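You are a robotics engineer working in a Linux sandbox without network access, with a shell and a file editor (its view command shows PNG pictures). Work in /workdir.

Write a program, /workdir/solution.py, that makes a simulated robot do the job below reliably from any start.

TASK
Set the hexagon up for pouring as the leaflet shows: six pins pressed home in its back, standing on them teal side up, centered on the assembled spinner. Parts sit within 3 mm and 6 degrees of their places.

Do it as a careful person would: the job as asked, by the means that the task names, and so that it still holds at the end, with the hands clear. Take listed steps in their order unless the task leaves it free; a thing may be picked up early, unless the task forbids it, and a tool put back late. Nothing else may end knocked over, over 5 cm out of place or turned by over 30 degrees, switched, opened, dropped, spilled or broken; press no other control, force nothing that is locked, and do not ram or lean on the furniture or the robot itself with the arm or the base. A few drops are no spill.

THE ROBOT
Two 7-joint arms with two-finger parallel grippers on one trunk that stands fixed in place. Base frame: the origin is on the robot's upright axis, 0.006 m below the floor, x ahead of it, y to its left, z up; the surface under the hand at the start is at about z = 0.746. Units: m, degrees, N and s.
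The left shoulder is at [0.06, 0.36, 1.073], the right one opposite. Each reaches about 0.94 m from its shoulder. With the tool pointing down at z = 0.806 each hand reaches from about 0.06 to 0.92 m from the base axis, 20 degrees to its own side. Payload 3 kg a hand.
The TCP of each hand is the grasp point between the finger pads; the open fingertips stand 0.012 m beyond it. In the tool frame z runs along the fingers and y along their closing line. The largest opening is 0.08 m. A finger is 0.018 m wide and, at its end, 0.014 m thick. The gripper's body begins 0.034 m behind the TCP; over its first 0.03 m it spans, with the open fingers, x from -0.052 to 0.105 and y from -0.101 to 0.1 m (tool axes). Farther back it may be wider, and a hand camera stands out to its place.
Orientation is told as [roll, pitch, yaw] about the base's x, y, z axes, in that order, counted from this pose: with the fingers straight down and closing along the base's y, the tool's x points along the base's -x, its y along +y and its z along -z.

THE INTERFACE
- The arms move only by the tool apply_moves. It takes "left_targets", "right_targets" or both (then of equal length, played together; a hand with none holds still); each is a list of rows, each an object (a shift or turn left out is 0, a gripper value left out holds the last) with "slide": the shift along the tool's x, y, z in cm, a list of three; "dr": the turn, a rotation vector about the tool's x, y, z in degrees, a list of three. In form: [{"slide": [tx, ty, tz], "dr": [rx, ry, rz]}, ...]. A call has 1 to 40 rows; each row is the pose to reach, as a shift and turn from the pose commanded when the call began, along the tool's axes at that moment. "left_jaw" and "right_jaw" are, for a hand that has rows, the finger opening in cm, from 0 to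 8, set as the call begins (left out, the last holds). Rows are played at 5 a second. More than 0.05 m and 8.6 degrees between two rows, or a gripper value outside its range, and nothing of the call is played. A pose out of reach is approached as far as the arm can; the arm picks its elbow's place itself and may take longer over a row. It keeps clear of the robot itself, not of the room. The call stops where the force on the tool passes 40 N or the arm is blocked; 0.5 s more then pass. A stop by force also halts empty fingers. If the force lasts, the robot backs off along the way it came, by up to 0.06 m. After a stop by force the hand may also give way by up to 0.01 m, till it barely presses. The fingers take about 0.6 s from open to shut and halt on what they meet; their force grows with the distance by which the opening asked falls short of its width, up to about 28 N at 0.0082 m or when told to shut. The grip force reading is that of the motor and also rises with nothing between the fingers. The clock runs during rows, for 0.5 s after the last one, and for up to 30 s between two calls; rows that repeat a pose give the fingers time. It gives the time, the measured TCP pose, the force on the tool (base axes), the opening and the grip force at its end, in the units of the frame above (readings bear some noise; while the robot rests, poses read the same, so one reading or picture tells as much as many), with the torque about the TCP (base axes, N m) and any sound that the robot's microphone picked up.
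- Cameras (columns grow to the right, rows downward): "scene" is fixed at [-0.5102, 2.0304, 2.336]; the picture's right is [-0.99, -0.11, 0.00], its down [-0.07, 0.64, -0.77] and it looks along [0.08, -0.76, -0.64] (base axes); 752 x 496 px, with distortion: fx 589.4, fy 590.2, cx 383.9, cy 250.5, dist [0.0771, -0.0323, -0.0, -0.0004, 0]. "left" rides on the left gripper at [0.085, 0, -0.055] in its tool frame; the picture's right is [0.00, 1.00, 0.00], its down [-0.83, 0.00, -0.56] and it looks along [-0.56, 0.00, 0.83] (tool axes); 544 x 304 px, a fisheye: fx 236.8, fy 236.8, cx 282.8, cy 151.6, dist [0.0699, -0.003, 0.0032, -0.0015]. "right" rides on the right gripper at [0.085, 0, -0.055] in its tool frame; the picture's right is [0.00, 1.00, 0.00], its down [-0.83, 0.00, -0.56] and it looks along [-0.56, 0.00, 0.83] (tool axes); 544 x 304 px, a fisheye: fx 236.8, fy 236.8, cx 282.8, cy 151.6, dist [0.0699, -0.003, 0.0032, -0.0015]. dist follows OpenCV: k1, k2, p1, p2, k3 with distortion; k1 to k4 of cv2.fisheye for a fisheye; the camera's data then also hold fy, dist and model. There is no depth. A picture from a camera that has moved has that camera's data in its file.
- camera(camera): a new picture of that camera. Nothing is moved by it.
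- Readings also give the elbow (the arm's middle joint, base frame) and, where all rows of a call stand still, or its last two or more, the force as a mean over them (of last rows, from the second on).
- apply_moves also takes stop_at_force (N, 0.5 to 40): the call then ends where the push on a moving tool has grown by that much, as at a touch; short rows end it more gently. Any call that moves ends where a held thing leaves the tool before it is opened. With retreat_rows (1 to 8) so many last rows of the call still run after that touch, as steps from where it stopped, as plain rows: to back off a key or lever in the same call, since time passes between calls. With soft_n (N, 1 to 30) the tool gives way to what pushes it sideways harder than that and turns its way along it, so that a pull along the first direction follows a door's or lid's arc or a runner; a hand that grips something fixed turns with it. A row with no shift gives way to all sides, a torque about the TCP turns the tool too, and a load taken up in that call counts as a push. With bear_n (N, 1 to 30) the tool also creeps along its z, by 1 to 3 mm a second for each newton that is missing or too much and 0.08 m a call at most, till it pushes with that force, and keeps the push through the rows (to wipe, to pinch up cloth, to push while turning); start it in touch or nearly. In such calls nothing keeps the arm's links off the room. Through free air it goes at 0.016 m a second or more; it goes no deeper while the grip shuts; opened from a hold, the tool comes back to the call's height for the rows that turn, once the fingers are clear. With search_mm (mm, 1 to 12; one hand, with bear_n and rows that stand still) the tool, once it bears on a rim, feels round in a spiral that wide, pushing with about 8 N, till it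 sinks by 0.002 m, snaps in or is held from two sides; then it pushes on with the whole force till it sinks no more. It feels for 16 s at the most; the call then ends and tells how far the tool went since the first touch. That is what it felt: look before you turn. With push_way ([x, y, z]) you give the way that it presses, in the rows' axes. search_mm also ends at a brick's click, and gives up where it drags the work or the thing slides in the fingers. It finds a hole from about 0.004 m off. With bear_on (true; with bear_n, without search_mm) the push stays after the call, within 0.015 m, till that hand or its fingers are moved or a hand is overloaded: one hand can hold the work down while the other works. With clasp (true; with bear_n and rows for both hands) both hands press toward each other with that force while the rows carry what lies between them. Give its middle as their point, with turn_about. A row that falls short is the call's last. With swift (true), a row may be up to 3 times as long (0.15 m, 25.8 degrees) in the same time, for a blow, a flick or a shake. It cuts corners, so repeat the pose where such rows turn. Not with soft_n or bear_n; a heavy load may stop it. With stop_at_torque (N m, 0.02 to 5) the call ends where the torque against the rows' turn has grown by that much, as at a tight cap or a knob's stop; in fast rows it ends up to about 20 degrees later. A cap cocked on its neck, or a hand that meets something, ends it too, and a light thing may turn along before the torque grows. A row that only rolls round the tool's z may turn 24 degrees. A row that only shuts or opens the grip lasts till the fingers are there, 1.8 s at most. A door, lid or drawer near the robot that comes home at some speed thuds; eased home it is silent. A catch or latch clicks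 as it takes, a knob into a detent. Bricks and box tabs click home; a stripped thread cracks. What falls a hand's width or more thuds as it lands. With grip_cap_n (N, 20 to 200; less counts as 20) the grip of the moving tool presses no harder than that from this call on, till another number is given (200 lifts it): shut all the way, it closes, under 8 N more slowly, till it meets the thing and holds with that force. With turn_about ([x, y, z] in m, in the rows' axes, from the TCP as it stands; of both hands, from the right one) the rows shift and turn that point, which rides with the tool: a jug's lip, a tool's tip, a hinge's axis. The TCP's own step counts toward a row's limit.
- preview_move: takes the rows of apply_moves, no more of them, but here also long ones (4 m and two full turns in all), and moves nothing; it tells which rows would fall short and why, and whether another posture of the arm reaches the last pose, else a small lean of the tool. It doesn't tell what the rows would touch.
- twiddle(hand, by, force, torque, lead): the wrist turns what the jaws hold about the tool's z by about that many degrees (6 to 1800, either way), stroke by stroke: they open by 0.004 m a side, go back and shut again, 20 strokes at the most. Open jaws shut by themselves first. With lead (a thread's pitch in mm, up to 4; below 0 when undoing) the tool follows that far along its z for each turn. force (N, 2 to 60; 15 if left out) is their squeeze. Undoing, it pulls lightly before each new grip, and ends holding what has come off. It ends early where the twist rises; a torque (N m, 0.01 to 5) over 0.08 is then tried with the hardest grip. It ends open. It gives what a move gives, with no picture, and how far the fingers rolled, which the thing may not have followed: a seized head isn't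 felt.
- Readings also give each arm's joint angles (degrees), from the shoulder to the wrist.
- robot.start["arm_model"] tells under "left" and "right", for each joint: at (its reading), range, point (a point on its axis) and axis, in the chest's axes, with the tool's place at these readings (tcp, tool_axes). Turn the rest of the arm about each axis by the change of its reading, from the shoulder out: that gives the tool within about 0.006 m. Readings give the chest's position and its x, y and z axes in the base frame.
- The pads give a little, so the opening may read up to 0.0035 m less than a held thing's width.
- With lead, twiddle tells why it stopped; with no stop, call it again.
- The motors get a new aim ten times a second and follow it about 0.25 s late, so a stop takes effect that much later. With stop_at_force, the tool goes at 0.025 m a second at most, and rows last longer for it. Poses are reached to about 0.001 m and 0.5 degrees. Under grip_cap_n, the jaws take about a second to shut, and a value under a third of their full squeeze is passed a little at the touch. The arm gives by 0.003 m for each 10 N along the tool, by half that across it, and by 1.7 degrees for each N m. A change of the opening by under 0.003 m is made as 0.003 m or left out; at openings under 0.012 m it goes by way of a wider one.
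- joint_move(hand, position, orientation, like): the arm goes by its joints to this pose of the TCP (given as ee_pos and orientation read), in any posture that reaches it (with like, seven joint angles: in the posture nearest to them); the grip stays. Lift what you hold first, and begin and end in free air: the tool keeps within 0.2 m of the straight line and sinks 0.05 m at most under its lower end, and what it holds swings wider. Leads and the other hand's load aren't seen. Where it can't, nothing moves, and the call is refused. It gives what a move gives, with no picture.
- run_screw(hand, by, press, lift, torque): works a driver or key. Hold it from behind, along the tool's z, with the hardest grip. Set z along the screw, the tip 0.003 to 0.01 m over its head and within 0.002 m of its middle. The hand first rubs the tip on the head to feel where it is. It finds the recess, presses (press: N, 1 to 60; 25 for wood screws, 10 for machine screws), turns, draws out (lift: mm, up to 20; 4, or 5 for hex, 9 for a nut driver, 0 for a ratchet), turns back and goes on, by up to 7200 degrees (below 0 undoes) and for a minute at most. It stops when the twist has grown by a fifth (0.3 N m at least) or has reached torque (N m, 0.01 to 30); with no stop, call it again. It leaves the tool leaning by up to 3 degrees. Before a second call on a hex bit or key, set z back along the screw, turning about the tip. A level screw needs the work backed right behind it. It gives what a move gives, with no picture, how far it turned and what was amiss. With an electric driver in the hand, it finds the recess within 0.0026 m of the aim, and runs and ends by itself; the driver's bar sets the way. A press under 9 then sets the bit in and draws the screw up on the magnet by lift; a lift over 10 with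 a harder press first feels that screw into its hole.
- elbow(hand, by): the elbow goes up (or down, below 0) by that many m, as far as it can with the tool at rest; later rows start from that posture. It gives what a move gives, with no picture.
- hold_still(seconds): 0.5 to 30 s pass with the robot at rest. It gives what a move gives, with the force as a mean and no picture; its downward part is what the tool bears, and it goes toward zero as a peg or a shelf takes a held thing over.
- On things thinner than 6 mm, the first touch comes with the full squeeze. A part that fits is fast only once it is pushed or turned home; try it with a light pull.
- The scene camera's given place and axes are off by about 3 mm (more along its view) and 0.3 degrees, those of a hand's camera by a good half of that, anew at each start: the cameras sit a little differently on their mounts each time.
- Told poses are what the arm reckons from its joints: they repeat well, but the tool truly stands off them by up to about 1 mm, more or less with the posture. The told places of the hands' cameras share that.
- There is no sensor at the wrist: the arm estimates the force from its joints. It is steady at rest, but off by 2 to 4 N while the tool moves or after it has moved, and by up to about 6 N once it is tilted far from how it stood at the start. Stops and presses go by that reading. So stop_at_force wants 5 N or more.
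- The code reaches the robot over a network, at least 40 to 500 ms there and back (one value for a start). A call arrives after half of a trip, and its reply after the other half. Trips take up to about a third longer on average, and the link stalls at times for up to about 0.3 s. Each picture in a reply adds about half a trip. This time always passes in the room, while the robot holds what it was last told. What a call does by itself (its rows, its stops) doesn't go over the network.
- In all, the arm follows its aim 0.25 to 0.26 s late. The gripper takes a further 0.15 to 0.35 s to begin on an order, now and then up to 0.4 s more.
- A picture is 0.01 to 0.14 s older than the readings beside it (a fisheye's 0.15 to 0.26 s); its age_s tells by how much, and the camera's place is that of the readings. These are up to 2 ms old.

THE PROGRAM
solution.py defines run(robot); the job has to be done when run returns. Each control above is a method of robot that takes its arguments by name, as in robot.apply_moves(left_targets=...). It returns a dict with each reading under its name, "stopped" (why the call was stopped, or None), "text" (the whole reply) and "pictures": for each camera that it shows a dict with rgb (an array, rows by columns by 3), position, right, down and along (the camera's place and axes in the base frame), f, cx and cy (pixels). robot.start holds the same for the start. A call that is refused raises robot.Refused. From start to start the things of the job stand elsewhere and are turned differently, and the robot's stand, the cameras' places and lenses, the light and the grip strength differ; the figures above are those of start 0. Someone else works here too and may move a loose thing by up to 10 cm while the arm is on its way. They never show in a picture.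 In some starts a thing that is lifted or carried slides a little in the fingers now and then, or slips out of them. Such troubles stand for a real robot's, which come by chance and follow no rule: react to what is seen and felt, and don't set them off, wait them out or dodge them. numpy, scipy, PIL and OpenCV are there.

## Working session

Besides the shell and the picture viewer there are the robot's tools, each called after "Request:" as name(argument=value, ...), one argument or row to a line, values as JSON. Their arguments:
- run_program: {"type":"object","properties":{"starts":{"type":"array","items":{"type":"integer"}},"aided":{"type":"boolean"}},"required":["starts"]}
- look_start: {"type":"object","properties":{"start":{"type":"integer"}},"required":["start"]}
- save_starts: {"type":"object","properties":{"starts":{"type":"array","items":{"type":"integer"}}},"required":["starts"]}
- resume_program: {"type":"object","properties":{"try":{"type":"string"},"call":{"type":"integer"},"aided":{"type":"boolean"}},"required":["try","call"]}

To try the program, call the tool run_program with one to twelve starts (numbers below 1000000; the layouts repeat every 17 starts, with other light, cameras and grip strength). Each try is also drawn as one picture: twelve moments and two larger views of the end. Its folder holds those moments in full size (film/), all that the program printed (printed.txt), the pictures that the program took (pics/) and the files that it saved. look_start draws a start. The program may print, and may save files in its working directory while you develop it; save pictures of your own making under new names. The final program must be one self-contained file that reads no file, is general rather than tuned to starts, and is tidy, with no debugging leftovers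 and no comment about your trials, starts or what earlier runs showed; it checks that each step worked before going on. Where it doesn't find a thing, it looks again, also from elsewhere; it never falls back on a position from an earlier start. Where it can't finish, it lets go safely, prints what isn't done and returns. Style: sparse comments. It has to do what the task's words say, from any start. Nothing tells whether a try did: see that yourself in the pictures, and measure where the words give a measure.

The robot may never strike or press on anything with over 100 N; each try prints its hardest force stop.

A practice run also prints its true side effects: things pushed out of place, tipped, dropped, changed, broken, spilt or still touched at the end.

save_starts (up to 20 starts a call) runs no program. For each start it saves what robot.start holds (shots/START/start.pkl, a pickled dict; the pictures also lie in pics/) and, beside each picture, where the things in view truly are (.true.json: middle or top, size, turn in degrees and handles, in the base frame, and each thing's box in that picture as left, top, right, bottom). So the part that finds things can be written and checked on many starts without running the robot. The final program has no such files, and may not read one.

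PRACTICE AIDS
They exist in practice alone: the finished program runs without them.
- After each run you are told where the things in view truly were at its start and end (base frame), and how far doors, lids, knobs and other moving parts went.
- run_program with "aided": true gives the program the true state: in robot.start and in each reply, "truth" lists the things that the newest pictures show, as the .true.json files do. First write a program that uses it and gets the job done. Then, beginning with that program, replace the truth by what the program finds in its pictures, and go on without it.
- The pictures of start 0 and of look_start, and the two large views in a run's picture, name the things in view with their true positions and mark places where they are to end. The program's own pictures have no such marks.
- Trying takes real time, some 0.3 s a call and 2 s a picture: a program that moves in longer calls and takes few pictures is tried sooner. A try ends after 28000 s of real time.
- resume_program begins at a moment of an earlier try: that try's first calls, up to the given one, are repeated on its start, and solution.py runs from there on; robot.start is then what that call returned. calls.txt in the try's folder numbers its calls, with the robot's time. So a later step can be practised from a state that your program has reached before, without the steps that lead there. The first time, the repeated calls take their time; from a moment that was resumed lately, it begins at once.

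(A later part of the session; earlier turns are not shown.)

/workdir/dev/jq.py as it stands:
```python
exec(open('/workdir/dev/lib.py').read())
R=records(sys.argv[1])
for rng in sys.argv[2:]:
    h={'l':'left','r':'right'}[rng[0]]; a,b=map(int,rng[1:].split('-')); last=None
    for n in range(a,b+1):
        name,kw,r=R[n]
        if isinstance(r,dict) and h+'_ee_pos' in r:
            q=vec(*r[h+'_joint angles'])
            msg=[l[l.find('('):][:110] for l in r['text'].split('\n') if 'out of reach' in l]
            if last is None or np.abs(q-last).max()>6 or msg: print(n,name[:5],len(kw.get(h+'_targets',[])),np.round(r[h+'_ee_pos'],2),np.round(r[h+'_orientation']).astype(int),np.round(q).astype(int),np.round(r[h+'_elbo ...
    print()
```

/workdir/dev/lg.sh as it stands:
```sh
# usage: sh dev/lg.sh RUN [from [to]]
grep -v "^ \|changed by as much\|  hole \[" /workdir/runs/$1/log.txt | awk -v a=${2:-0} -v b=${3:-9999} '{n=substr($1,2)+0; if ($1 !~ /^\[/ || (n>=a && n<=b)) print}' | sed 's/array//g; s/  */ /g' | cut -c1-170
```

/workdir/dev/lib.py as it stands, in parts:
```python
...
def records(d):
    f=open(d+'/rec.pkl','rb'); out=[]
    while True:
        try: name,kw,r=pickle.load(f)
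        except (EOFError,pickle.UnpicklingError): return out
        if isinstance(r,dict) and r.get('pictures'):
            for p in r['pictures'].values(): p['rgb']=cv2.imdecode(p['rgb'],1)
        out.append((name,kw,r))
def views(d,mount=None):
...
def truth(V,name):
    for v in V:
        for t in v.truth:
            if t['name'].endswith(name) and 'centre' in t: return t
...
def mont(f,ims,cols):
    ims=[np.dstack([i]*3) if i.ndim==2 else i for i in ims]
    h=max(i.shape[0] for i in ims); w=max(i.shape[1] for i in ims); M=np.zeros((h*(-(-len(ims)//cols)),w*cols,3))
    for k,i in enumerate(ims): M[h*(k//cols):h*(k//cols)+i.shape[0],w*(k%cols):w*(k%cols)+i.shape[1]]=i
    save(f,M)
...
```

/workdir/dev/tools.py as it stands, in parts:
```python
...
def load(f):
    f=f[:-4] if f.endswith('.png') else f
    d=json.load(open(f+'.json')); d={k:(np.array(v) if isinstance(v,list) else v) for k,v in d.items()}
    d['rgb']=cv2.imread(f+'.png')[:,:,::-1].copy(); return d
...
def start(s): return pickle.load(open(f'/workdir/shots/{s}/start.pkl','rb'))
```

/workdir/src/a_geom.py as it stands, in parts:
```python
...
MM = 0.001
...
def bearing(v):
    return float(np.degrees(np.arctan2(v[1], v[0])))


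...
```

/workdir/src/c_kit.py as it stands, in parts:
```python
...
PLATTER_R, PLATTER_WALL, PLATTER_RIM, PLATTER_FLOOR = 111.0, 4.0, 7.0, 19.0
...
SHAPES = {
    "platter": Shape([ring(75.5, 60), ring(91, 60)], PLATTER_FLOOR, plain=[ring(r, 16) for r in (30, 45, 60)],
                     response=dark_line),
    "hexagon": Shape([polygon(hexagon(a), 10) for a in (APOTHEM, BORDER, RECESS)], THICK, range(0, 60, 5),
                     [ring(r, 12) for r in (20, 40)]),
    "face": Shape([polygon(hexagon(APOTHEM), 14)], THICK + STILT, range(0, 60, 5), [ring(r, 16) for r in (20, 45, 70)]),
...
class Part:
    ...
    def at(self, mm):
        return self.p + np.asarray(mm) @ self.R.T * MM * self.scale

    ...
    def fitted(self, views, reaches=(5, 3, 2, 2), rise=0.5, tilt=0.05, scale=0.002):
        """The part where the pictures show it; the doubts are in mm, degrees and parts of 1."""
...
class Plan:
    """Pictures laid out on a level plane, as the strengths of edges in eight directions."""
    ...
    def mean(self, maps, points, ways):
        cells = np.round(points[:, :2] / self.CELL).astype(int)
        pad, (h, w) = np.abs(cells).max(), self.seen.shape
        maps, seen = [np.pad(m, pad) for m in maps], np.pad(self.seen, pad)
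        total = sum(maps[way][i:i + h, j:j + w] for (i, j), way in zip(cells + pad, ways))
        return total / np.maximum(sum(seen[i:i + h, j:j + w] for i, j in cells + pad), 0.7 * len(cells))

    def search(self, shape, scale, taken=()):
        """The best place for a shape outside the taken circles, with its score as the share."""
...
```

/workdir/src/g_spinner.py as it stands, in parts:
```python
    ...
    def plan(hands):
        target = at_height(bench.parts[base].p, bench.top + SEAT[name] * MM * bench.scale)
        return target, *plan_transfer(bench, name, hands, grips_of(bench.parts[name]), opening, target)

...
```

```bash
cd /workdir && sh dev/lg.sh 031_start44 0 330 | tail -60
```

```text
[28 58s] CHECKPOINT survey
[32 79s] refind hexagon [ 1.2 -0.2 -0.3] 0.0 0.99
[38 92s] examined left [0.6261 0.0463 0.7651] (([0.6202, 0.049 , 0.7626]), ([-0.9993, -0.0364, 0. ]), 0.01)
[43 101s] gripped left 0.0
[51 118s] handover [-1.3 -0.7 0. ] [-0.01 0. 1. ] 0.04
[55 126s] gripped right 0.0116
[62 144s] hover [-0.2 0.1 0.2] [-0.04 0.05 1. ] 0.01 hex [0.4 0.7 0.6] 0.94
[65 149s] short 2.9 [-0.5 1.2 1.9]
[74 160s] push 12.0 -0.1 [-1.7 0.7 19.7] 1
[84 181s] examined left [ 0.6012 -0.0999 0.7651] (([ 0.6024, -0.0989, 0.7626]), ([0.9908, 0.1353, 0. ]), 0.06)
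[89 191s] gripped left 0.0002
[96 207s] handover [-1.4 0.3 2.5] [-0.02 -0.01 1. ] 0.06
[100 213s] gripped right 0.0116
[107 232s] hover [-0.9 -0.4 0.1] [-0.04 0.03 1. ] 0.06 hex [2. 2.3 0.1] 0.89
[110 237s] short 2.8 [-3. 0.3 5.8]
[117 245s] push 9.0 0.3 [-5.1 0. 17.4] 1
[127 266s] examined left [0.5551 0.1362 0.7651] (([0.5509, 0.1396, 0.7626]), ([0.744 , 0.6681, 0. ]), 0.02)
[132 277s] gripped left 0.0002
[139 292s] handover [-0.9 -0.2 0.6] [-0.02 -0. 1. ] 0.04
[143 299s] gripped right 0.0116
[148 314s] TROUBLE no empty hole can be got at
[156 332s] CHECKPOINT trouble156
[160 344s] refind hexagon [ 0.3 -1.1 -0.6] 0.0 0.98
[166 360s] examined left [ 0.5693 -0.1701 0.7651] (([ 0.5677, -0.1687, 0.7626]), ([-0.9726, 0.2324, 0. ]), 0.02)
[170 372s] gripped left 0.0002
[177 388s] handover [-0.4 -0.4 0.2] [ 0. -0. 1.] 0.07
[181 395s] gripped right 0.0116
[186 408s] TROUBLE no empty hole can be got at
[194 426s] CHECKPOINT trouble194
[199 439s] refind hexagon [-0.1 0.2 -0.7] 0.0 0.99
[204 452s] examined left [ 0.5219 -0.0119 0.7651] (([ 0.5078, -0.0067, 0.755 ]), ([-0.2438, -0.9698, 0. ]), 0.04)
[209 461s] gripped left 0.014
[219 480s] examined left [0.5578 0.1467 0.7631] (([0.5564, 0.1485, 0.7626]), ([-0.9631, 0.2693, 0. ]), 0.02)
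[224 488s] gripped left 0.0002
[231 505s] handover [-0.1 -0.2 -0. ] [-0.04 0.01 1. ] 0.11
[235 512s] gripped right 0.0116
[240 528s] TROUBLE no empty hole can be got at
[250 548s] CHECKPOINT trouble250
[254 560s] refind hexagon [-0. -0.5 -0.1] 0.0 0.98
[260 573s] examined left [0.4067 0.0482 0.7651] None
[264 580s] examined left [ 0.6008 -0.0493 0.7626] (([ 0.6011, -0.0492, 0.7626]), ([-0.1272, 0.9919, 0. ]), 0.01)
[268 588s] TROUBLE something is in the way of the fingers
[272 597s] CHECKPOINT trouble272
[276 608s] refind hexagon [ 0. 0.2 -0.2] 0.0 0.99
[282 622s] examined left [0.6261 0.0134 0.7651] (([0.6281, 0.0136, 0.7626]), ([-0.1045, 0.9945, 0. ]), 0.01)
[287 632s] gripped left 0.0002
[294 645s] handover [-1.8 -0.7 0.5] [-0.01 0. 1. ] 0.07
[298 652s] gripped right 0.0116
[303 667s] TROUBLE no empty hole can be got at
[311 685s] CHECKPOINT trouble311
[315 697s] refind hexagon [-0.1 0. 0.2] 0.0 0.98
[321 712s] examined left [ 0.6011 -0.0492 0.7626] (([ 0.6012, -0.0492, 0.7626]), ([-0.1365, 0.9906, 0. ]), 0.01)
[326 722s] gripped left 0.0002
```

View /workdir/runs/031_start44/film.png

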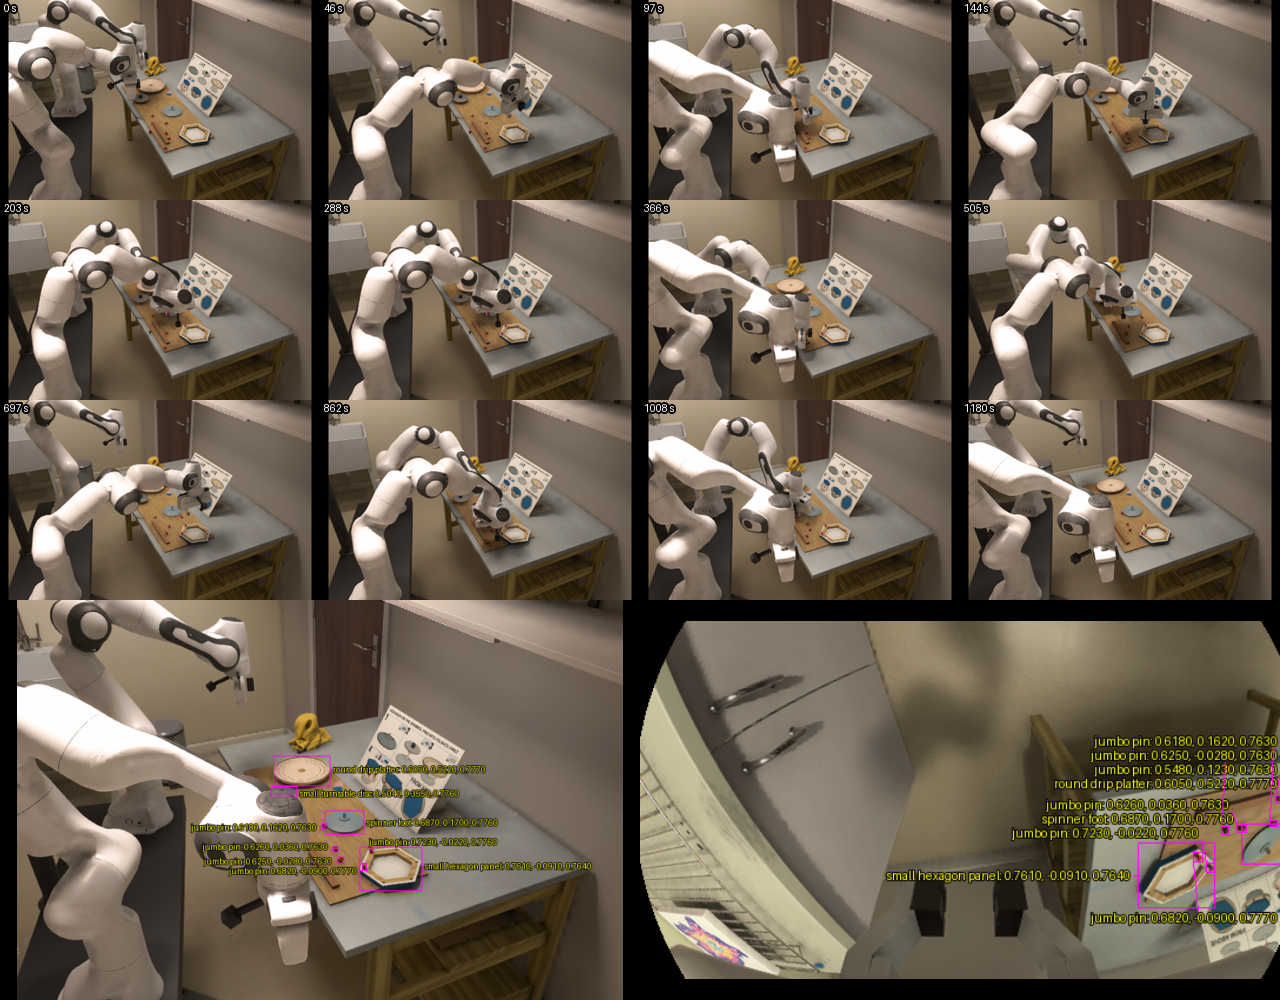

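```bash
cd /workdir && cat > dev/x1.py <<'E'
exec(open('/workdir/dev/lib.py').read())
V=views('runs/031_start47')[:4]
mont('m.png',[v.rgb for v in V],2)
plans = [Plan(V, z) for z in (0.752, 0.761, 0.77, 0.779)]
guesses = [plan.search(SHAPES["platter"], k) for plan in plans for k in (0.93, 0.97, 1.01, 1.05)]
for g in guesses: print(g.p,g.scale,round(g.share,2))
platter = max(guesses, key=lambda part: part.share).fitted(V, (5, 4, 3, 2, 2), rise=10, scale=0.05)
print(platter.p,platter.scale,platter.share)
top,scale=platter.at([0, 0, -PLATTER_FLOOR])[2], platter.scale
print(top,truth(V,'board'),truth(V,'platter'))
for name in ('board','platter','hexagon','disc','foot'):
    shape=SHAPES[name]; g=Plan(V,top+shape.level*MM*scale).search(shape,scale); p=g.fitted(V,rise=2); print(name,g.p,bearing(g.R[:,0]),g.share,p.p,p.share)
E
python3 dev/x1.py; sh dev/lg.sh 031_start49 0 230 | tail -32
```

```text
[ 0.734 -0.046  0.752] 0.93 0.39
[ 0.726 -0.042  0.752] 0.97 0.36
[ 0.724 -0.046  0.752] 1.01 0.36
[ 0.728 -0.058  0.752] 1.05 0.35
[ 0.72  -0.068  0.761] 0.93 0.35
[ 0.73  -0.066  0.761] 0.97 0.32
[ 0.724 -0.04   0.761] 1.01 0.31
[ 0.732 -0.054  0.761] 1.05 0.31
[ 0.724 -0.074  0.77 ] 0.93 0.33
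[ 0.724 -0.072  0.77 ] 0.97 0.31
[ 0.278 -0.47   0.77 ] 1.01 0.28
[ 0.264 -0.468  0.77 ] 1.05 0.28
[ 0.726 -0.074  0.779] 0.93 0.31
[ 0.72  -0.074  0.779] 0.97 0.31
[ 0.28  -0.464  0.779] 1.01 0.29
[ 0.266 -0.462  0.779] 1.05 0.26
[ 0.737 -0.048  0.735] 0.973444701839152 0.22392638036809817
0.7169360716580458 {'name': 'spinner kit board', 'centre': [0.626, 0.191, 0.756], 'size': [0.877, 0.339, 0.03], 'yaw': -84.0, 'tilt': 0, 'foot_top_z': [0.741, 0.771]} {'name': 'round drip platter', 'centre': [0.634, 0.502, 0.771], 'size': [0.229, 0.229, 0.012], 'yaw': -84.0, 'tilt': 0, 'foot_top_z': [0.765, 0.777]}
board [ 0.3   -0.174  0.717] -82.999999999917 0.44822385907173157 [ 0.303 -0.171  0.716] 0.38461538461538464
platter [ 0.728 -0.054  0.735] 0.0 0.4765411615371704 [ 0.732 -0.052  0.741] 0.21791044776119403
hexagon [ 0.74  -0.048  0.733] 0.0 0.5482357740402222 [ 0.738 -0.053  0.734] 0.35185185185185186
disc [ 0.74  -0.054  0.741] 0.0 0.3042348027229309 [ 0.735 -0.058  0.748] 0.28191489361702127
foot [ 0.74  -0.038  0.723] 0.0 0.44920825958251953 [ 0.741 -0.038  0.726] 0.3333333333333333
[197 327s] text: left hand out of reach, approached as far as the arm can: row 1 (row 1: the arm would meet the robot's body; short by 0.005 m and 0.0 degrees)
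[198 328s] text: left hand out of reach, approached as far as the arm can: row 1 (row 1: joint 4 at its end (1 is at the shoulder); short by 0.015 m and 0.0 degrees)
[199 329s] text: left hand out of reach, approached as far as the arm can: row 1 (row 1: the arm would meet the robot's body; short by 0.015 m and 2.0 degrees)
[200 330s] text: left hand out of reach, approached as far as the arm can: row 1 (row 1: joint 4 at its end (1 is at the shoulder); short by 0.006 m and 3.0 degrees)
[200 330s] CHECKPOINT trouble200
[201 331s] text: left hand out of reach, approached as far as the arm can: row 1 (row 1: joint 4 at its end (1 is at the shoulder); short by 0.015 m and 0.0 degrees)
[202 332s] text: left hand out of reach, approached as far as the arm can: row 1 (row 1: the arm would meet the robot's body; short by 0.015 m and 2.0 degrees)
[203 332s] text: left hand out of reach, approached as far as the arm can: row 1 (row 1: joint 4 at its end (1 is at the shoulder); short by 0.006 m and 3.0 degrees)
[203 332s] TROUBLE the left hand can't get out of the way
[205 334s] text: left hand out of reach, approached as far as the arm can: row 1 (row 1: the arm would meet the robot's body; short by 0.005 m and 0.0 degrees)
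[206 335s] text: left hand out of reach, approached as far as the arm can: row 1 (row 1: joint 4 at its end (1 is at the shoulder); short by 0.015 m and 0.0 degrees)
[207 336s] text: left hand out of reach, approached as far as the arm can: row 1 (row 1: the arm would meet the robot's body; short by 0.015 m and 2.0 degrees)
[208 337s] text: left hand out of reach, approached as far as the arm can: row 1 (row 1: joint 4 at its end (1 is at the shoulder); short by 0.006 m and 3.0 degrees)
[211 340s] text: left hand out of reach, approached as far as the arm can: row 1 (row 1: the arm would meet the robot's body; short by 0.005 m and 0.0 degrees)
[212 341s] text: left hand out of reach, approached as far as the arm can: row 1 (row 1: joint 4 at its end (1 is at the shoulder); short by 0.015 m and 0.0 degrees)
[213 342s] text: left hand out of reach, approached as far as the arm can: row 1 (row 1: the arm would meet the robot's body; short by 0.015 m and 2.0 degrees)
[214 343s] text: left hand out of reach, approached as far as the arm can: row 1 (row 1: joint 4 at its end (1 is at the shoulder); short by 0.006 m and 3.0 degrees)
[216 345s] text: left hand out of reach, approached as far as the arm can: row 1 (row 1: the arm would meet the robot's body; short by 0.005 m and 0.0 degrees)
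[217 346s] text: left hand out of reach, approached as far as the arm can: row 1 (row 1: joint 4 at its end (1 is at the shoulder); short by 0.015 m and 0.0 degrees)
[218 346s] text: left hand out of reach, approached as far as the arm can: row 1 (row 1: the arm would meet the robot's body; short by 0.015 m and 2.0 degrees)
[219 347s] text: left hand out of reach, approached as far as the arm can: row 1 (row 1: joint 4 at its end (1 is at the shoulder); short by 0.006 m and 3.0 degrees)
[221 349s] text: left hand out of reach, approached as far as the arm can: row 1 (row 1: the arm would meet the robot's body; short by 0.005 m and 0.0 degrees)
[222 350s] text: left hand out of reach, approached as far as the arm can: row 1 (row 1: joint 4 at its end (1 is at the shoulder); short by 0.015 m and 0.0 degrees)
[223 351s] text: left hand out of reach, approached as far as the arm can: row 1 (row 1: the arm would meet the robot's body; short by 0.015 m and 2.0 degrees)
[224 352s] text: left hand out of reach, approached as far as the arm can: row 1 (row 1: joint 4 at its end (1 is at the shoulder); short by 0.006 m and 3.0 degrees)
[224 352s] CHECKPOINT trouble224
[225 353s] text: left hand out of reach, approached as far as the arm can: row 1 (row 1: joint 4 at its end (1 is at the shoulder); short by 0.015 m and 0.0 degrees)
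[226 354s] text: left hand out of reach, approached as far as the arm can: row 1 (row 1: the arm would meet the robot's body; short by 0.015 m and 2.0 degrees)
[227 355s] text: left hand out of reach, approached as far as the arm can: row 1 (row 1: joint 4 at its end (1 is at the shoulder); short by 0.006 m and 3.0 degrees)
[227 355s] TROUBLE the left hand can't get out of the way
[229 356s] text: left hand out of reach, approached as far as the arm can: row 1 (row 1: the arm would meet the robot's body; short by 0.005 m and 0.0 degrees)
[230 357s] text: left hand out of reach, approached as far as the arm can: row 1 (row 1: joint 4 at its end (1 is at the shoulder); short by 0.015 m and 0.0 degrees)
```

View /workdir/m.png

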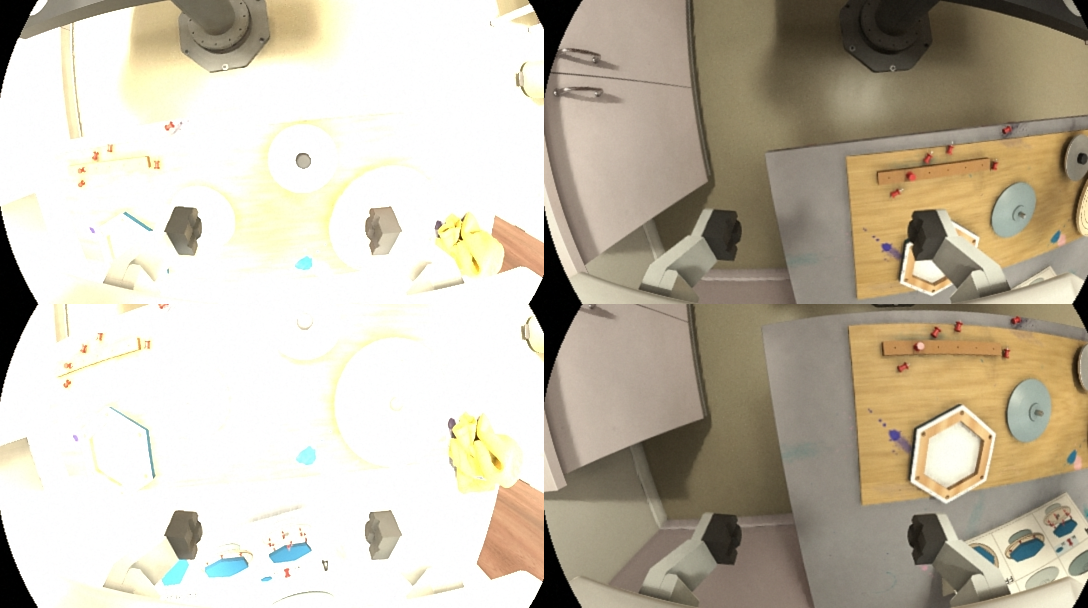

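```bash
cd /workdir && cat > dev/x2.py <<'E'
exec(open('/workdir/dev/lib.py').read())
R=records('runs/031_start47')
P=R[0][2]['pictures']; print({c:{k:v for k,v in p.items() if k!='rgb'} for c,p in P.items()})
print(R[0][2]['text'])
mont('m.png',[p['rgb'] for p in P.values()],2)
for d in sorted(glob.glob('runs/031_*')):
    R=records(d); out={'left':[],'right':[]}
    for n,(name,kw,r) in enumerate(R):
        if name in('start','camera'):
            for c,p in r['pictures'].items():
                if c in out: out[c].append('%d/%d'%(p['rgb'].mean(),100*(p['rgb'].max(2)>250).mean()))
    print(d); print('  L',' '.join(out['left'][:14])); print('  R',' '.join(out['right'][:14]))
E
python3 dev/x2.py
```

```text
{'scene': {'position': array([ 0.455, -0.681,  2.159]), 'right': array([ 0.984, -0.176,  0.   ]), 'down': array([-0.147, -0.819, -0.555]), 'along': array([ 0.098,  0.546, -0.832]), 'f': 657.6, 'cx': 383.9, 'cy': 250.5, 'fy': 658.4, 'dist': array([ 0.077, -0.032, -0.   , -0.   ,  0.   ]), 'model': 'radial', 'age_s': 0.029}, 'right': {'position': array([ 0.322, -0.057,  1.135]), 'right': array([ 0.   ,  1.   , -0.001]), 'down': array([0.827, 0.001, 0.562]), 'along': array([ 0.562, -0.001, -0.827]), 'f': 236.8, 'cx': 282.8, 'cy': 151.6, 'fy': 236.8, 'dist': array([ 0.07 , -0.003,  0.003, -0.002]), 'model': 'fisheye', 'age_s': 0.178}, 'left': {'position': array([0.445, 0.379, 1.119]), 'right': array([-0.001,  1.   , -0.001]), 'down': array([0.828, 0.001, 0.561]), 'along': array([ 0.561,  0.   , -0.828]), 'f': 236.8, 'cx': 282.8, 'cy': 151.6, 'fy': 236.8, 'dist': array([ 0.07 , -0.003,  0.003, -0.002]), 'model': 'fisheye', 'age_s': 0.171}}
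time: 0.0
left_ee_pos: [0.5303, 0.3779, 1.0653]
left_orientation: [0.0, 0.0, 0.0]
left_wrist_force: [0.0, 0.0, 0.0]
left_ft_torque: [0.0, 0.0, 0.0]
left_opening: 0.08
left_gripper_force: 0.0
left_joint angles: [-2.2, -12.7, 0.0, 133.7, 0.0, 59.0, -2.2]
left_elbow: [0.0711, 0.3599, 1.399]
right_ee_pos: [0.407, -0.0567, 1.0788]
right_orientation: [0.0, 0.0, 0.0]
right_wrist_force: [0.0, 0.0, 0.0]
right_ft_torque: [0.0, 0.0, 0.0]
right_opening: 0.08
right_gripper_force: 0.0
right_joint angles: [31.6, -15.4, 9.0, 134.2, 2.7, 61.1, 39.0]
right_elbow: [0.0489, -0.3518, 1.3991]
chest position: [-0.0001, 0.0, 1.0732]
chest axes: [[1.0, 0.0, 0.0], [0.0, 1.0, 0.0], [0.0, 0.0, 1.0]]
runs/031_start43
  L 144/3 120/0 133/0 122/0 132/0 118/0 118/0 113/0 100/0 113/0 108/0 120/0 111/1 116/0
  R 116/0 111/0 116/0 128/1 122/0 130/3 109/0 121/0 128/0 98/0 125/0 126/0 109/0 98/0
runs/031_start44
  L 121/0 111/0 128/1 112/0 135/0 114/0 102/0 108/0 97/0 112/1 95/0 98/0 91/0 100/0
  R 110/0 94/0 109/0 99/0 113/0 104/0 104/0 110/0 102/0 95/0 108/0 79/0 93/0 87/0
runs/031_start45
  L 122/0 122/0 128/0 124/0 125/0 126/0 97/0 101/0 103/0 109/0 101/0 88/0 77/0 83/0
  R 137/2 132/1 135/2 128/0 131/0 116/0 105/0 131/0 121/0 108/0 104/0 114/0 112/0 114/0
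runs/031_start46
  L 134/1 118/1 142/4 137/1 138/1 129/1 132/0 115/0 120/3 117/0 122/3 128/5 113/1 100/2
  R 122/0 102/0 128/0 116/0 116/0 114/0 103/0 120/0 113/0 98/0 121/0 116/0 104/0 113/0
runs/031_start47
  L 238/88 234/85 241/90
  R 140/4 128/0 136/2
runs/031_start48
  L 127/0 111/0 134/0 127/0 130/0 130/0 124/0 118/0 102/0 101/0 108/0 113/0 106/0 107/0
  R 153/6 151/2 167/11 157/6 154/11 143/3 147/7 150/7 144/1 132/13 160/11 154/8 149/10 155/14
runs/031_start49
  L 128/1 127/2 140/2 129/0 130/0 111/0 109/0 108/0 81/0 103/1 115/5 119/0 106/0 95/0
  R 126/0 108/0 115/0 127/0 126/0 111/0 115/1 124/0 112/0 102/1 112/0 94/0 93/0 112/0
runs/031_start50
  L 134/0 132/2 139/0 134/4 133/0 127/1 125/0 113/0 109/2 110/0 98/1 104/0 114/4 123/2
  R 122/0 123/0 124/0 140/3 134/0 125/0 124/0 146/6 131/0 105/0 135/0 127/0 111/0 120/0
runs/031_start54
  L 112/0 112/1 108/0 103/0 119/0 103/0 98/0 85/0 68/0 99/0 86/0 89/0 93/0 89/0
  R 88/0 88/0 101/0 98/0 99/0 107/0 95/0 108/0 109/0 91/0 105/0 94/0 90/0 96/0
runs/031_start55
  L 134/3 116/0 145/6 124/0 128/0 124/0 114/0 112/0 111/1 96/0 101/0 103/0 109/0 108/0
  R 111/0 108/0 106/0 116/0 110/0 106/0 113/0 121/0 106/0 89/0 92/0 92/0 124/0 105/0
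runs/031_start56
  L 115/0 118/1 131/1 113/0 125/0 120/1 107/0 101/0 80/0 95/0 97/0 93/0 80/0 93/1
  R 107/0 98/0 112/0 116/0 114/0 109/0 102/0 121/0 108/0 97/0 118/1 89/0 110/1 100/0
runs/031_start59
  L 125/0 114/0 116/0 130/0 132/0 118/0 117/0 126/0 124/1 119/0 105/0 111/0 113/0 95/0
  R 132/3 129/1 146/7 143/5 138/4 128/1 134/4 146/10 156/13 132/12 156/13 130/1 121/0 120/0
```

View /workdir/m.png

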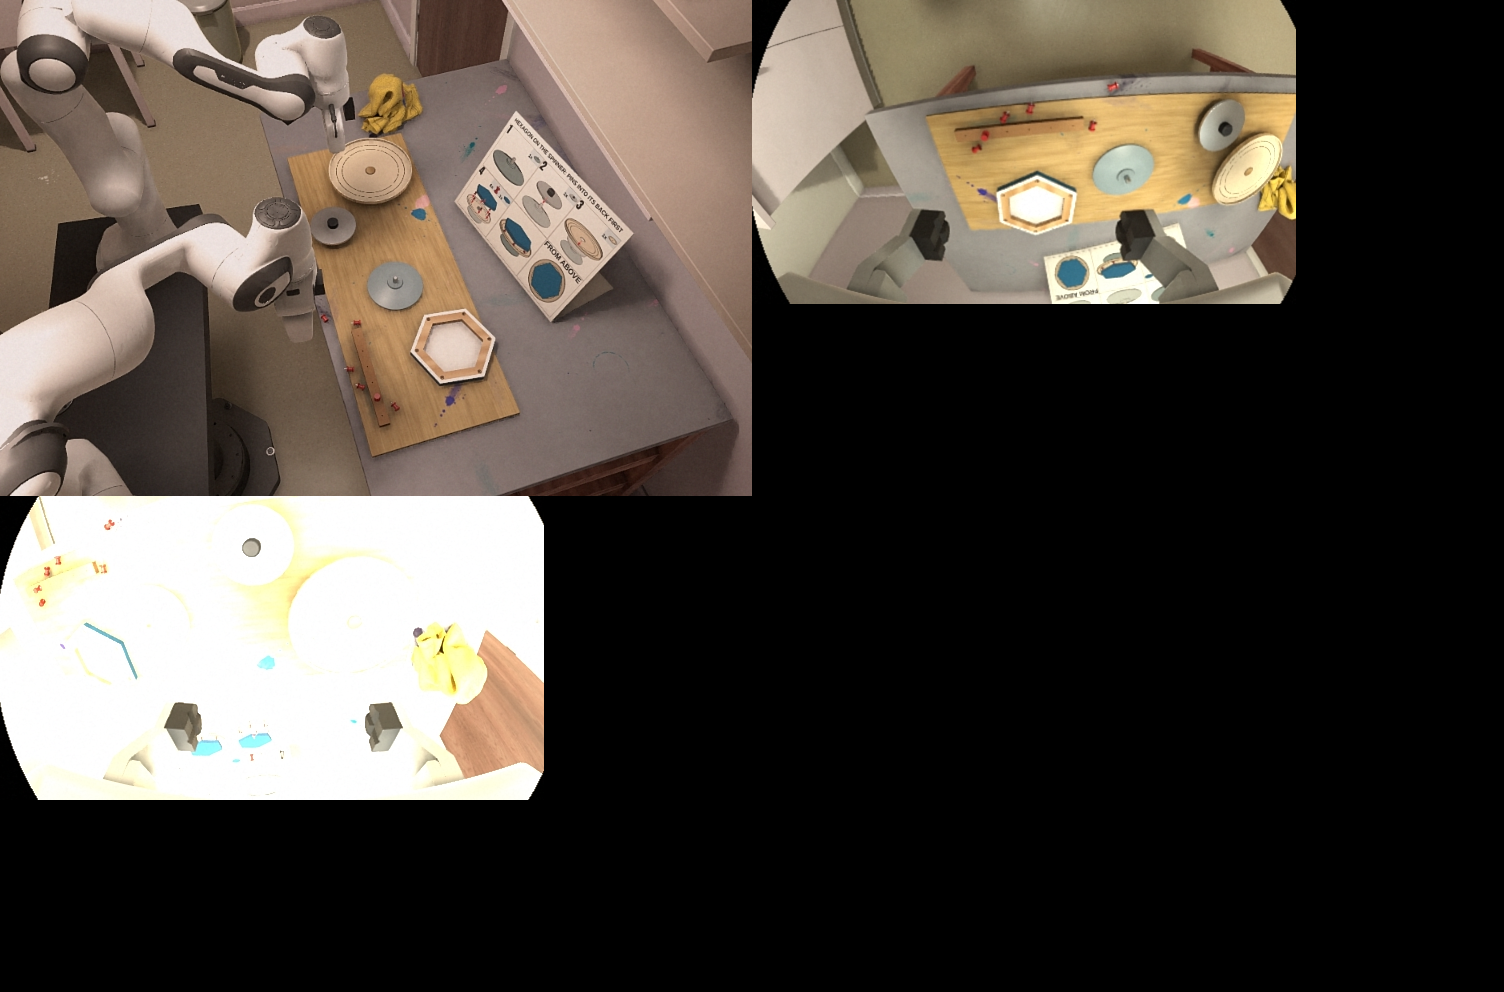

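Request:
save_starts(
  starts=[64,81,98,115,132,149,100,101,102,103,104,105,106,107,108,109,110,111,112,113],
)

```text
shots/64: start.pkl, pics/000_scene.true.json, pics/000_right.true.json, pics/000_left.true.json
shots/81: start.pkl, pics/000_scene.true.json, pics/000_right.true.json, pics/000_left.true.json
shots/98: start.pkl, pics/000_scene.true.json, pics/000_right.true.json, pics/000_left.true.json
shots/115: start.pkl, pics/000_scene.true.json, pics/000_right.true.json, pics/000_left.true.json
shots/132: start.pkl, pics/000_scene.true.json, pics/000_right.true.json, pics/000_left.true.json
shots/149: start.pkl, pics/000_scene.true.json, pics/000_right.true.json, pics/000_left.true.json
shots/100: start.pkl, pics/000_scene.true.json, pics/000_right.true.json, pics/000_left.true.json
shots/101: start.pkl, pics/000_scene.true.json, pics/000_right.true.json, pics/000_left.true.json
shots/102: start.pkl, pics/000_scene.true.json, pics/000_right.true.json, pics/000_left.true.json
shots/103: start.pkl, pics/000_scene.true.json, pics/000_right.true.json, pics/000_left.true.json
shots/104: start.pkl, pics/000_scene.true.json, pics/000_right.true.json, pics/000_left.true.json
shots/105: start.pkl, pics/000_scene.true.json, pics/000_right.true.json, pics/000_left.true.json
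shots/106: start.pkl, pics/000_scene.true.json, pics/000_right.true.json, pics/000_left.true.json
shots/107: start.pkl, pics/000_scene.true.json, pics/000_right.true.json, pics/000_left.true.json
shots/108: start.pkl, pics/000_scene.true.json, pics/000_right.true.json, pics/000_left.true.json
shots/109: start.pkl, pics/000_scene.true.json, pics/000_right.true.json, pics/000_left.true.json
shots/110: start.pkl, pics/000_scene.true.json, pics/000_right.true.json, pics/000_left.true.json
shots/111: start.pkl, pics/000_scene.true.json, pics/000_right.true.json, pics/000_left.true.json
shots/112: start.pkl, pics/000_scene.true.json, pics/000_right.true.json, pics/000_left.true.json
shots/113: start.pkl, pics/000_scene.true.json, pics/000_right.true.json, pics/000_left.true.json
```

```bash
cd /workdir && cat > dev/x3.py <<'E'
import pickle,glob,numpy as np
for d in sorted(glob.glob('shots/*'),key=lambda d:int(d.split('/')[1])):
    s=pickle.load(open(d+'/start.pkl','rb'))
    print(d.split('/')[1],' '.join('%s %d/%d'%(c[0],p['rgb'].mean(),100*(p['rgb'].max(2)>250).mean()) for c,p in s['pictures'].items()),end=' | ')
E
python3 dev/x3.py
```

```text
0 s 134/8 r 144/7 l 139/1 | 1 s 104/0 r 123/1 l 129/4 | 2 s 99/0 r 125/0 l 152/5 | 3 s 117/2 r 133/5 l 165/14 | 4 s 102/2 r 109/0 l 116/0 | 5 s 113/0 r 119/0 l 134/0 | 6 s 123/1 r 141/0 l 165/11 | 7 s 110/0 r 138/4 l 154/5 | 8 s 112/7 r 114/0 l 125/0 | 9 s 115/2 r 104/0 l 117/0 | 10 s 97/0 r 169/19 l 126/0 | 11 s 119/4 r 131/1 l 139/7 | 12 s 107/0 r 117/0 l 144/3 | 13 s 110/2 r 131/1 l 123/0 | 14 s 133/4 r 131/0 l 136/0 | 15 s 110/2 r 118/0 l 127/3 | 16 s 104/2 r 102/0 l 135/0 | 64 s 101/0 r 117/0 l 109/0 | 81 s 128/7 r 129/2 l 164/11 | 98 s 128/1 r 114/0 l 136/2 | 100 s 99/0 r 113/0 l 104/0 | 101 s 88/0 r 108/0 l 107/0 | 102 s 115/0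 r 112/0 l 119/0 | 103 s 98/0 r 116/0 l 112/0 | 104 s 122/4 r 111/0 l 100/0 | 105 s 118/2 r 142/1 l 127/0 | 106 s 89/0 r 110/0 l 123/0 | 107 s 102/4 r 114/0 l 121/0 | 108 s 108/0 r 139/1 l 128/2 | 109 s 85/0 r 109/0 l 144/5 | 110 s 107/8 r 108/0 l 123/0 | 111 s 105/3 r 131/1 l 104/0 | 112 s 98/0 r 117/0 l 98/0 | 113 s 106/0 r 147/9 l 140/14 | 115 s 106/0 r 120/0 l 114/0 | 132 s 89/0 r 113/0 l 111/0 | 149 s 108/2 r 142/4 l 132/0 | 
```

```bash
cd /workdir && sh dev/lg.sh 031_start49 100 172 | cut -c1-200 | tail -24; python3 dev/jq.py runs/031_start49 l118-150
```

```text
[145 279s] text: left hand out of reach, approached as far as the arm can: row 1 (row 1: joint 4 at its end (1 is at the shoulder); short by 0.015 m and 0.0 degrees)
[146 280s] text: left hand out of reach, approached as far as the arm can: row 1 (row 1: the arm would meet the robot's body; short by 0.015 m and 2.0 degrees)
[147 281s] text: left hand out of reach, approached as far as the arm can: row 1 (row 1: joint 4 at its end (1 is at the shoulder); short by 0.006 m and 3.0 degrees)
[149 283s] text: left hand out of reach, approached as far as the arm can: row 1 (row 1: the arm would meet the robot's body; short by 0.005 m and 0.0 degrees)
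[150 284s] text: left hand out of reach, approached as far as the arm can: row 1 (row 1: joint 4 at its end (1 is at the shoulder); short by 0.015 m and 0.0 degrees)
[151 285s] text: left hand out of reach, approached as far as the arm can: row 1 (row 1: the arm would meet the robot's body; short by 0.015 m and 2.0 degrees)
[152 286s] text: left hand out of reach, approached as far as the arm can: row 1 (row 1: joint 4 at its end (1 is at the shoulder); short by 0.006 m and 3.0 degrees)
[152 286s] CHECKPOINT trouble152
[153 286s] text: left hand out of reach, approached as far as the arm can: row 1 (row 1: joint 4 at its end (1 is at the shoulder); short by 0.015 m and 0.0 degrees)
[154 287s] text: left hand out of reach, approached as far as the arm can: row 1 (row 1: the arm would meet the robot's body; short by 0.015 m and 2.0 degrees)
[155 288s] text: left hand out of reach, approached as far as the arm can: row 1 (row 1: joint 4 at its end (1 is at the shoulder); short by 0.006 m and 3.0 degrees)
[155 288s] TROUBLE the left hand can't get out of the way
[157 290s] text: left hand out of reach, approached as far as the arm can: row 1 (row 1: the arm would meet the robot's body; short by 0.005 m and 0.0 degrees)
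[158 291s] text: left hand out of reach, approached as far as the arm can: row 1 (row 1: joint 4 at its end (1 is at the shoulder); short by 0.015 m and 0.0 degrees)
[159 292s] text: left hand out of reach, approached as far as the arm can: row 1 (row 1: the arm would meet the robot's body; short by 0.015 m and 2.0 degrees)
[160 293s] text: left hand out of reach, approached as far as the arm can: row 1 (row 1: joint 4 at its end (1 is at the shoulder); short by 0.006 m and 3.0 degrees)
[163 296s] text: left hand out of reach, approached as far as the arm can: row 1 (row 1: the arm would meet the robot's body; short by 0.005 m and 0.0 degrees)
[164 297s] text: left hand out of reach, approached as far as the arm can: row 1 (row 1: joint 4 at its end (1 is at the shoulder); short by 0.015 m and 0.0 degrees)
[165 298s] text: left hand out of reach, approached as far as the arm can: row 1 (row 1: the arm would meet the robot's body; short by 0.015 m and 2.0 degrees)
[166 298s] text: left hand out of reach, approached as far as the arm can: row 1 (row 1: joint 4 at its end (1 is at the shoulder); short by 0.006 m and 3.0 degrees)
[168 300s] text: left hand out of reach, approached as far as the arm can: row 1 (row 1: the arm would meet the robot's body; short by 0.005 m and 0.0 degrees)
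[169 301s] text: left hand out of reach, approached as far as the arm can: row 1 (row 1: joint 4 at its end (1 is at the shoulder); short by 0.015 m and 0.0 degrees)
[170 302s] text: left hand out of reach, approached as far as the arm can: row 1 (row 1: the arm would meet the robot's body; short by 0.015 m and 2.0 degrees)
[171 303s] text: left hand out of reach, approached as far as the arm can: row 1 (row 1: joint 4 at its end (1 is at the shoulder); short by 0.006 m and 3.0 degrees)
119 apply 6 [0.35 0.14 0.81] [  0  12 -31] [  8   9  28 155  -6  30  10] [0.17 0.31 1.38]
121 apply 7 [0.3  0.21 0.79] [ 0  0 -5] [ 12   5  11 173 -32   2  50] [0.16 0.32 1.38]
122 apply 4 [0.3  0.21 0.77] [ 0  0 -5] [ 30  12 -11 170 -46  -3  61] [0.2  0.3  1.36]
124 apply 6 [0.3  0.21 0.76] [ 0  0 -5] [ 38  17 -18 169 -47  -7  62] [0.21 0.28 1.35]
126 apply 4 [0.3  0.21 0.79] [ 0  0 -5] [ 16   7   5 172 -38   1  54] [0.17 0.32 1.38]
127 apply 26 [0.3  0.21 0.8 ] [ 0  0 -5] [ -7   4  30 174 -30   4  48] [0.16 0.33 1.38] (row 2: joint 4 at its end (1 is at the shoulder); short by 0.04 m and 0.0 degrees)
130 apply 11 [0.3  0.21 0.76] [ 0  0 -5] [ 23  18  -8 163 -78  -2  88] [0.23 0.3  1.35]
133 apply 4 [0.3  0.21 0.8 ] [ 0  0 -5] [ -4   4  27 173 -32   4  49] [0.16 0.33 1.38]
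134 apply 4 [0.3  0.21 0.8 ] [ 0  0 -5] [ -7   3  31 174 -26   4  45] [0.15 0.33 1.38] (row 2: joint 4 at its end (1 is at the shoulder); short by 0.016 m and 0.0 degrees)
135 apply 17 [0.3  0.21 0.8 ] [ 0  0 -5] [ -7   3  31 174 -26   4  45] [0.15 0.33 1.38] (row 1: joint 4 at its end (1 is at the shoulder); short by 0.015 m and 0.0 degrees)
136 apply 20 [0.3  0.21 0.8 ] [ 0  0 -5] [ -7   3  31 174 -26   4  45] [0.15 0.33 1.38] (row 1: the arm would meet the robot's body; short by 0.015 m and 2.0 degrees)
137 apply 21 [0.3  0.21 0.8 ] [ 0  0 -5] [ -7   3  31 174 -26   4  45] [0.15 0.33 1.38] (row 1: joint 4 at its end (1 is at the shoulder); short by 0.006 m and 3.0 degrees)
139 apply 4 [0.3  0.21 0.8 ] [ 0  0 -5] [ -7   3  31 174 -26   4  45] [0.15 0.33 1.38] (row 1: the arm would meet the robot's body; short by 0.005 m and 0.0 degrees)
140 apply 17 [0.3  0.21 0.8 ] [ 0  0 -5] [ -7   3  31 174 -26   4  45] [0.15 0.33 1.38] (row 1: joint 4 at its end (1 is at the shoulder); short by 0.015 m and 0.0 degrees)
141 apply 20 [0.3  0.21 0.8 ] [ 0  0 -5] [ -7   3  31 174 -26   4  45] [0.15 0.33 1.38] (row 1: the arm would meet the robot's body; short by 0.015 m and 2.0 degrees)
142 apply 21 [0.3  0.21 0.8 ] [ 0  0 -5] [ -7   3  31 174 -26   4  45] [0.15 0.33 1.38] (row 1: joint 4 at its end (1 is at the shoulder); short by 0.006 m and 3.0 degrees)
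144 apply 4 [0.3  0.21 0.8 ] [ 0  0 -5] [ -7   3  31 174 -26   4  45] [0.15 0.33 1.38] (row 1: the arm would meet the robot's body; short by 0.005 m and 0.0 degrees)
145 apply 17 [0.3  0.21 0.8 ] [ 0  0 -5] [ -7   3  31 174 -26   4  45] [0.15 0.33 1.38] (row 1: joint 4 at its end (1 is at the shoulder); short by 0.015 m and 0.0 degrees)
146 apply 20 [0.3  0.21 0.8 ] [ 0  0 -5] [ -7   3  31 174 -26   4  45] [0.15 0.33 1.38] (row 1: the arm would meet the robot's body; short by 0.015 m and 2.0 degrees)
147 apply 21 [0.3  0.21 0.8 ] [ 0  0 -5] [ -7   3  31 174 -26   4  45] [0.15 0.33 1.38] (row 1: joint 4 at its end (1 is at the shoulder); short by 0.006 m and 3.0 degrees)
149 apply 4 [0.3  0.21 0.8 ] [ 0  0 -5] [ -7   3  31 174 -26   4  45] [0.15 0.33 1.38] (row 1: the arm would meet the robot's body; short by 0.005 m and 0.0 degrees)
150 apply 17 [0.3  0.21 0.8 ] [ 0  0 -5] [ -7   3  31 174 -26   4  45] [0.15 0.33 1.38] (row 1: joint 4 at its end (1 is at the shoulder); short by 0.015 m and 0.0 degrees)
```

```bash
cd /workdir && sh dev/lg.sh 031_start54 0 260 | cut -c1-200
```

```text
[26 59s] CHECKPOINT survey
[30 75s] refind hexagon [ 0. -0.5 -0.5] 0.0 0.99
[32 78s] last look hexagon [1. 0.4 0.6] 0.99
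[36 86s] gripped right 0.018
[45 107s] refind hexagon [-0.7 -0.7 -0.4] 0.0 0.99
[50 120s] examined left [ 0.4071 -0.1256 0.7576] (([ 0.4028, -0.1247, 0.7554]), ([ 0.1088, -0.9941, 0. ]), 0.02)
[55 134s] gripped left 0.0144
[65 158s] examined left [0.4745 0.0507 0.7556] (([0.4706, 0.0461, 0.7554]), ([-0.9225, 0.386 , 0. ]), 0.01)
[70 168s] gripped left 0.0004
[77 184s] handover [-0.5 -0.3 0.4] [-0.02 -0.01 1. ] 0.15
[80 190s] gripped right 0.0119
[87 212s] hover [-0.4 -0.3 -0.3] [-0.03 0.03 1. ] 0.02 hex [ 1.8 -0.8 0.1] 0.25
[91 220s] refind hexagon [-0.7 -0.8 0.1] 0.0 0.24
[91 220s] hunt hexagon 0.76 1.0 [ 0.605 -0.0804 0.7638] 0.4
[95 230s] refind hexagon [-0.1 0.5 0. ] 0.4 0.98
[97 234s] hover [-1.9 -0. 1. ] [ 0.04 -0.03 1. ] 0.02 hex [ 0.1 -0.2 0.9] 1.0
[100 239s] short 3.0 [-3.3 -3. 3.7]
[105 246s] push 6.0 -0.3 [-3.1 -3. 9. ] 1
[115 268s] examined left [ 0.4677 -0.0298 0.7576] (([ 0.4655, -0.03 , 0.7554]), ([-0.7464, 0.6655, 0. ]), 0.02)
[120 277s] gripped left 0.0004
[127 294s] handover [-0.2 0.6 1.3] [-0.01 -0.02 1. ] 0.09
[131 301s] gripped right 0.0119
[138 321s] hover [-0.7 -0.1 0.7] [-0.04 -0.01 1. ] 0.01 hex [ 1. 0.4 -0.1] 0.99
[140 325s] short 3.6 [-0.3 -0.3 -2. ]
[144 331s] push 4.5 1.2 [-2.8 -0.5 10.5] 1
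[154 353s] examined left [ 0.4091 -0.214 0.7576] (([ 0.4016, -0.2267, 0.7476]), ([-0.2205, 0.9754, 0. ]), 0.03)
[159 366s] gripped left 0.0144
[169 386s] examined left [0.4852 0.0078 0.7556] (([0.4849, 0.0079, 0.7554]), ([ 0.18 , -0.9837, 0. ]), 0.01)
[174 397s] gripped left 0.0122
[183 411s] examined left [0.4852 0.0078 0.7556] (([0.4849, 0.0079, 0.7554]), ([ 0.1881, -0.9821, 0. ]), 0.01)
[188 422s] gripped left 0.0122
[197 437s] examined left [0.4852 0.0078 0.7556] (([0.4851, 0.008 , 0.7554]), ([ 0.1579, -0.9875, 0. ]), 0.02)
[202 448s] gripped left 0.0122
[211 462s] examined left [0.4852 0.0078 0.7556] (([0.4844, 0.0075, 0.7554]), ([ 0.1497, -0.9887, 0. ]), 0.02)
[216 473s] gripped left 0.0122
[225 488s] examined left [0.4852 0.0078 0.7556] (([0.4849, 0.008 , 0.7554]), ([ 0.1613, -0.9869, 0. ]), 0.02)
[230 499s] gripped left 0.0122
[239 514s] examined left [0.4852 0.0078 0.7556] (([0.4872, 0.0078, 0.7554]), ([ 0.1485, -0.9889, 0. ]), 0.02)
[244 524s] gripped left 0.0122
[253 539s] examined left [0.4852 0.0078 0.7556] (([0.4859, 0.0084, 0.7554]), ([ 0.1611, -0.9869, 0. ]), 0.01)
[258 550s] gripped left 0.0122
RuntimeError: call limit
```

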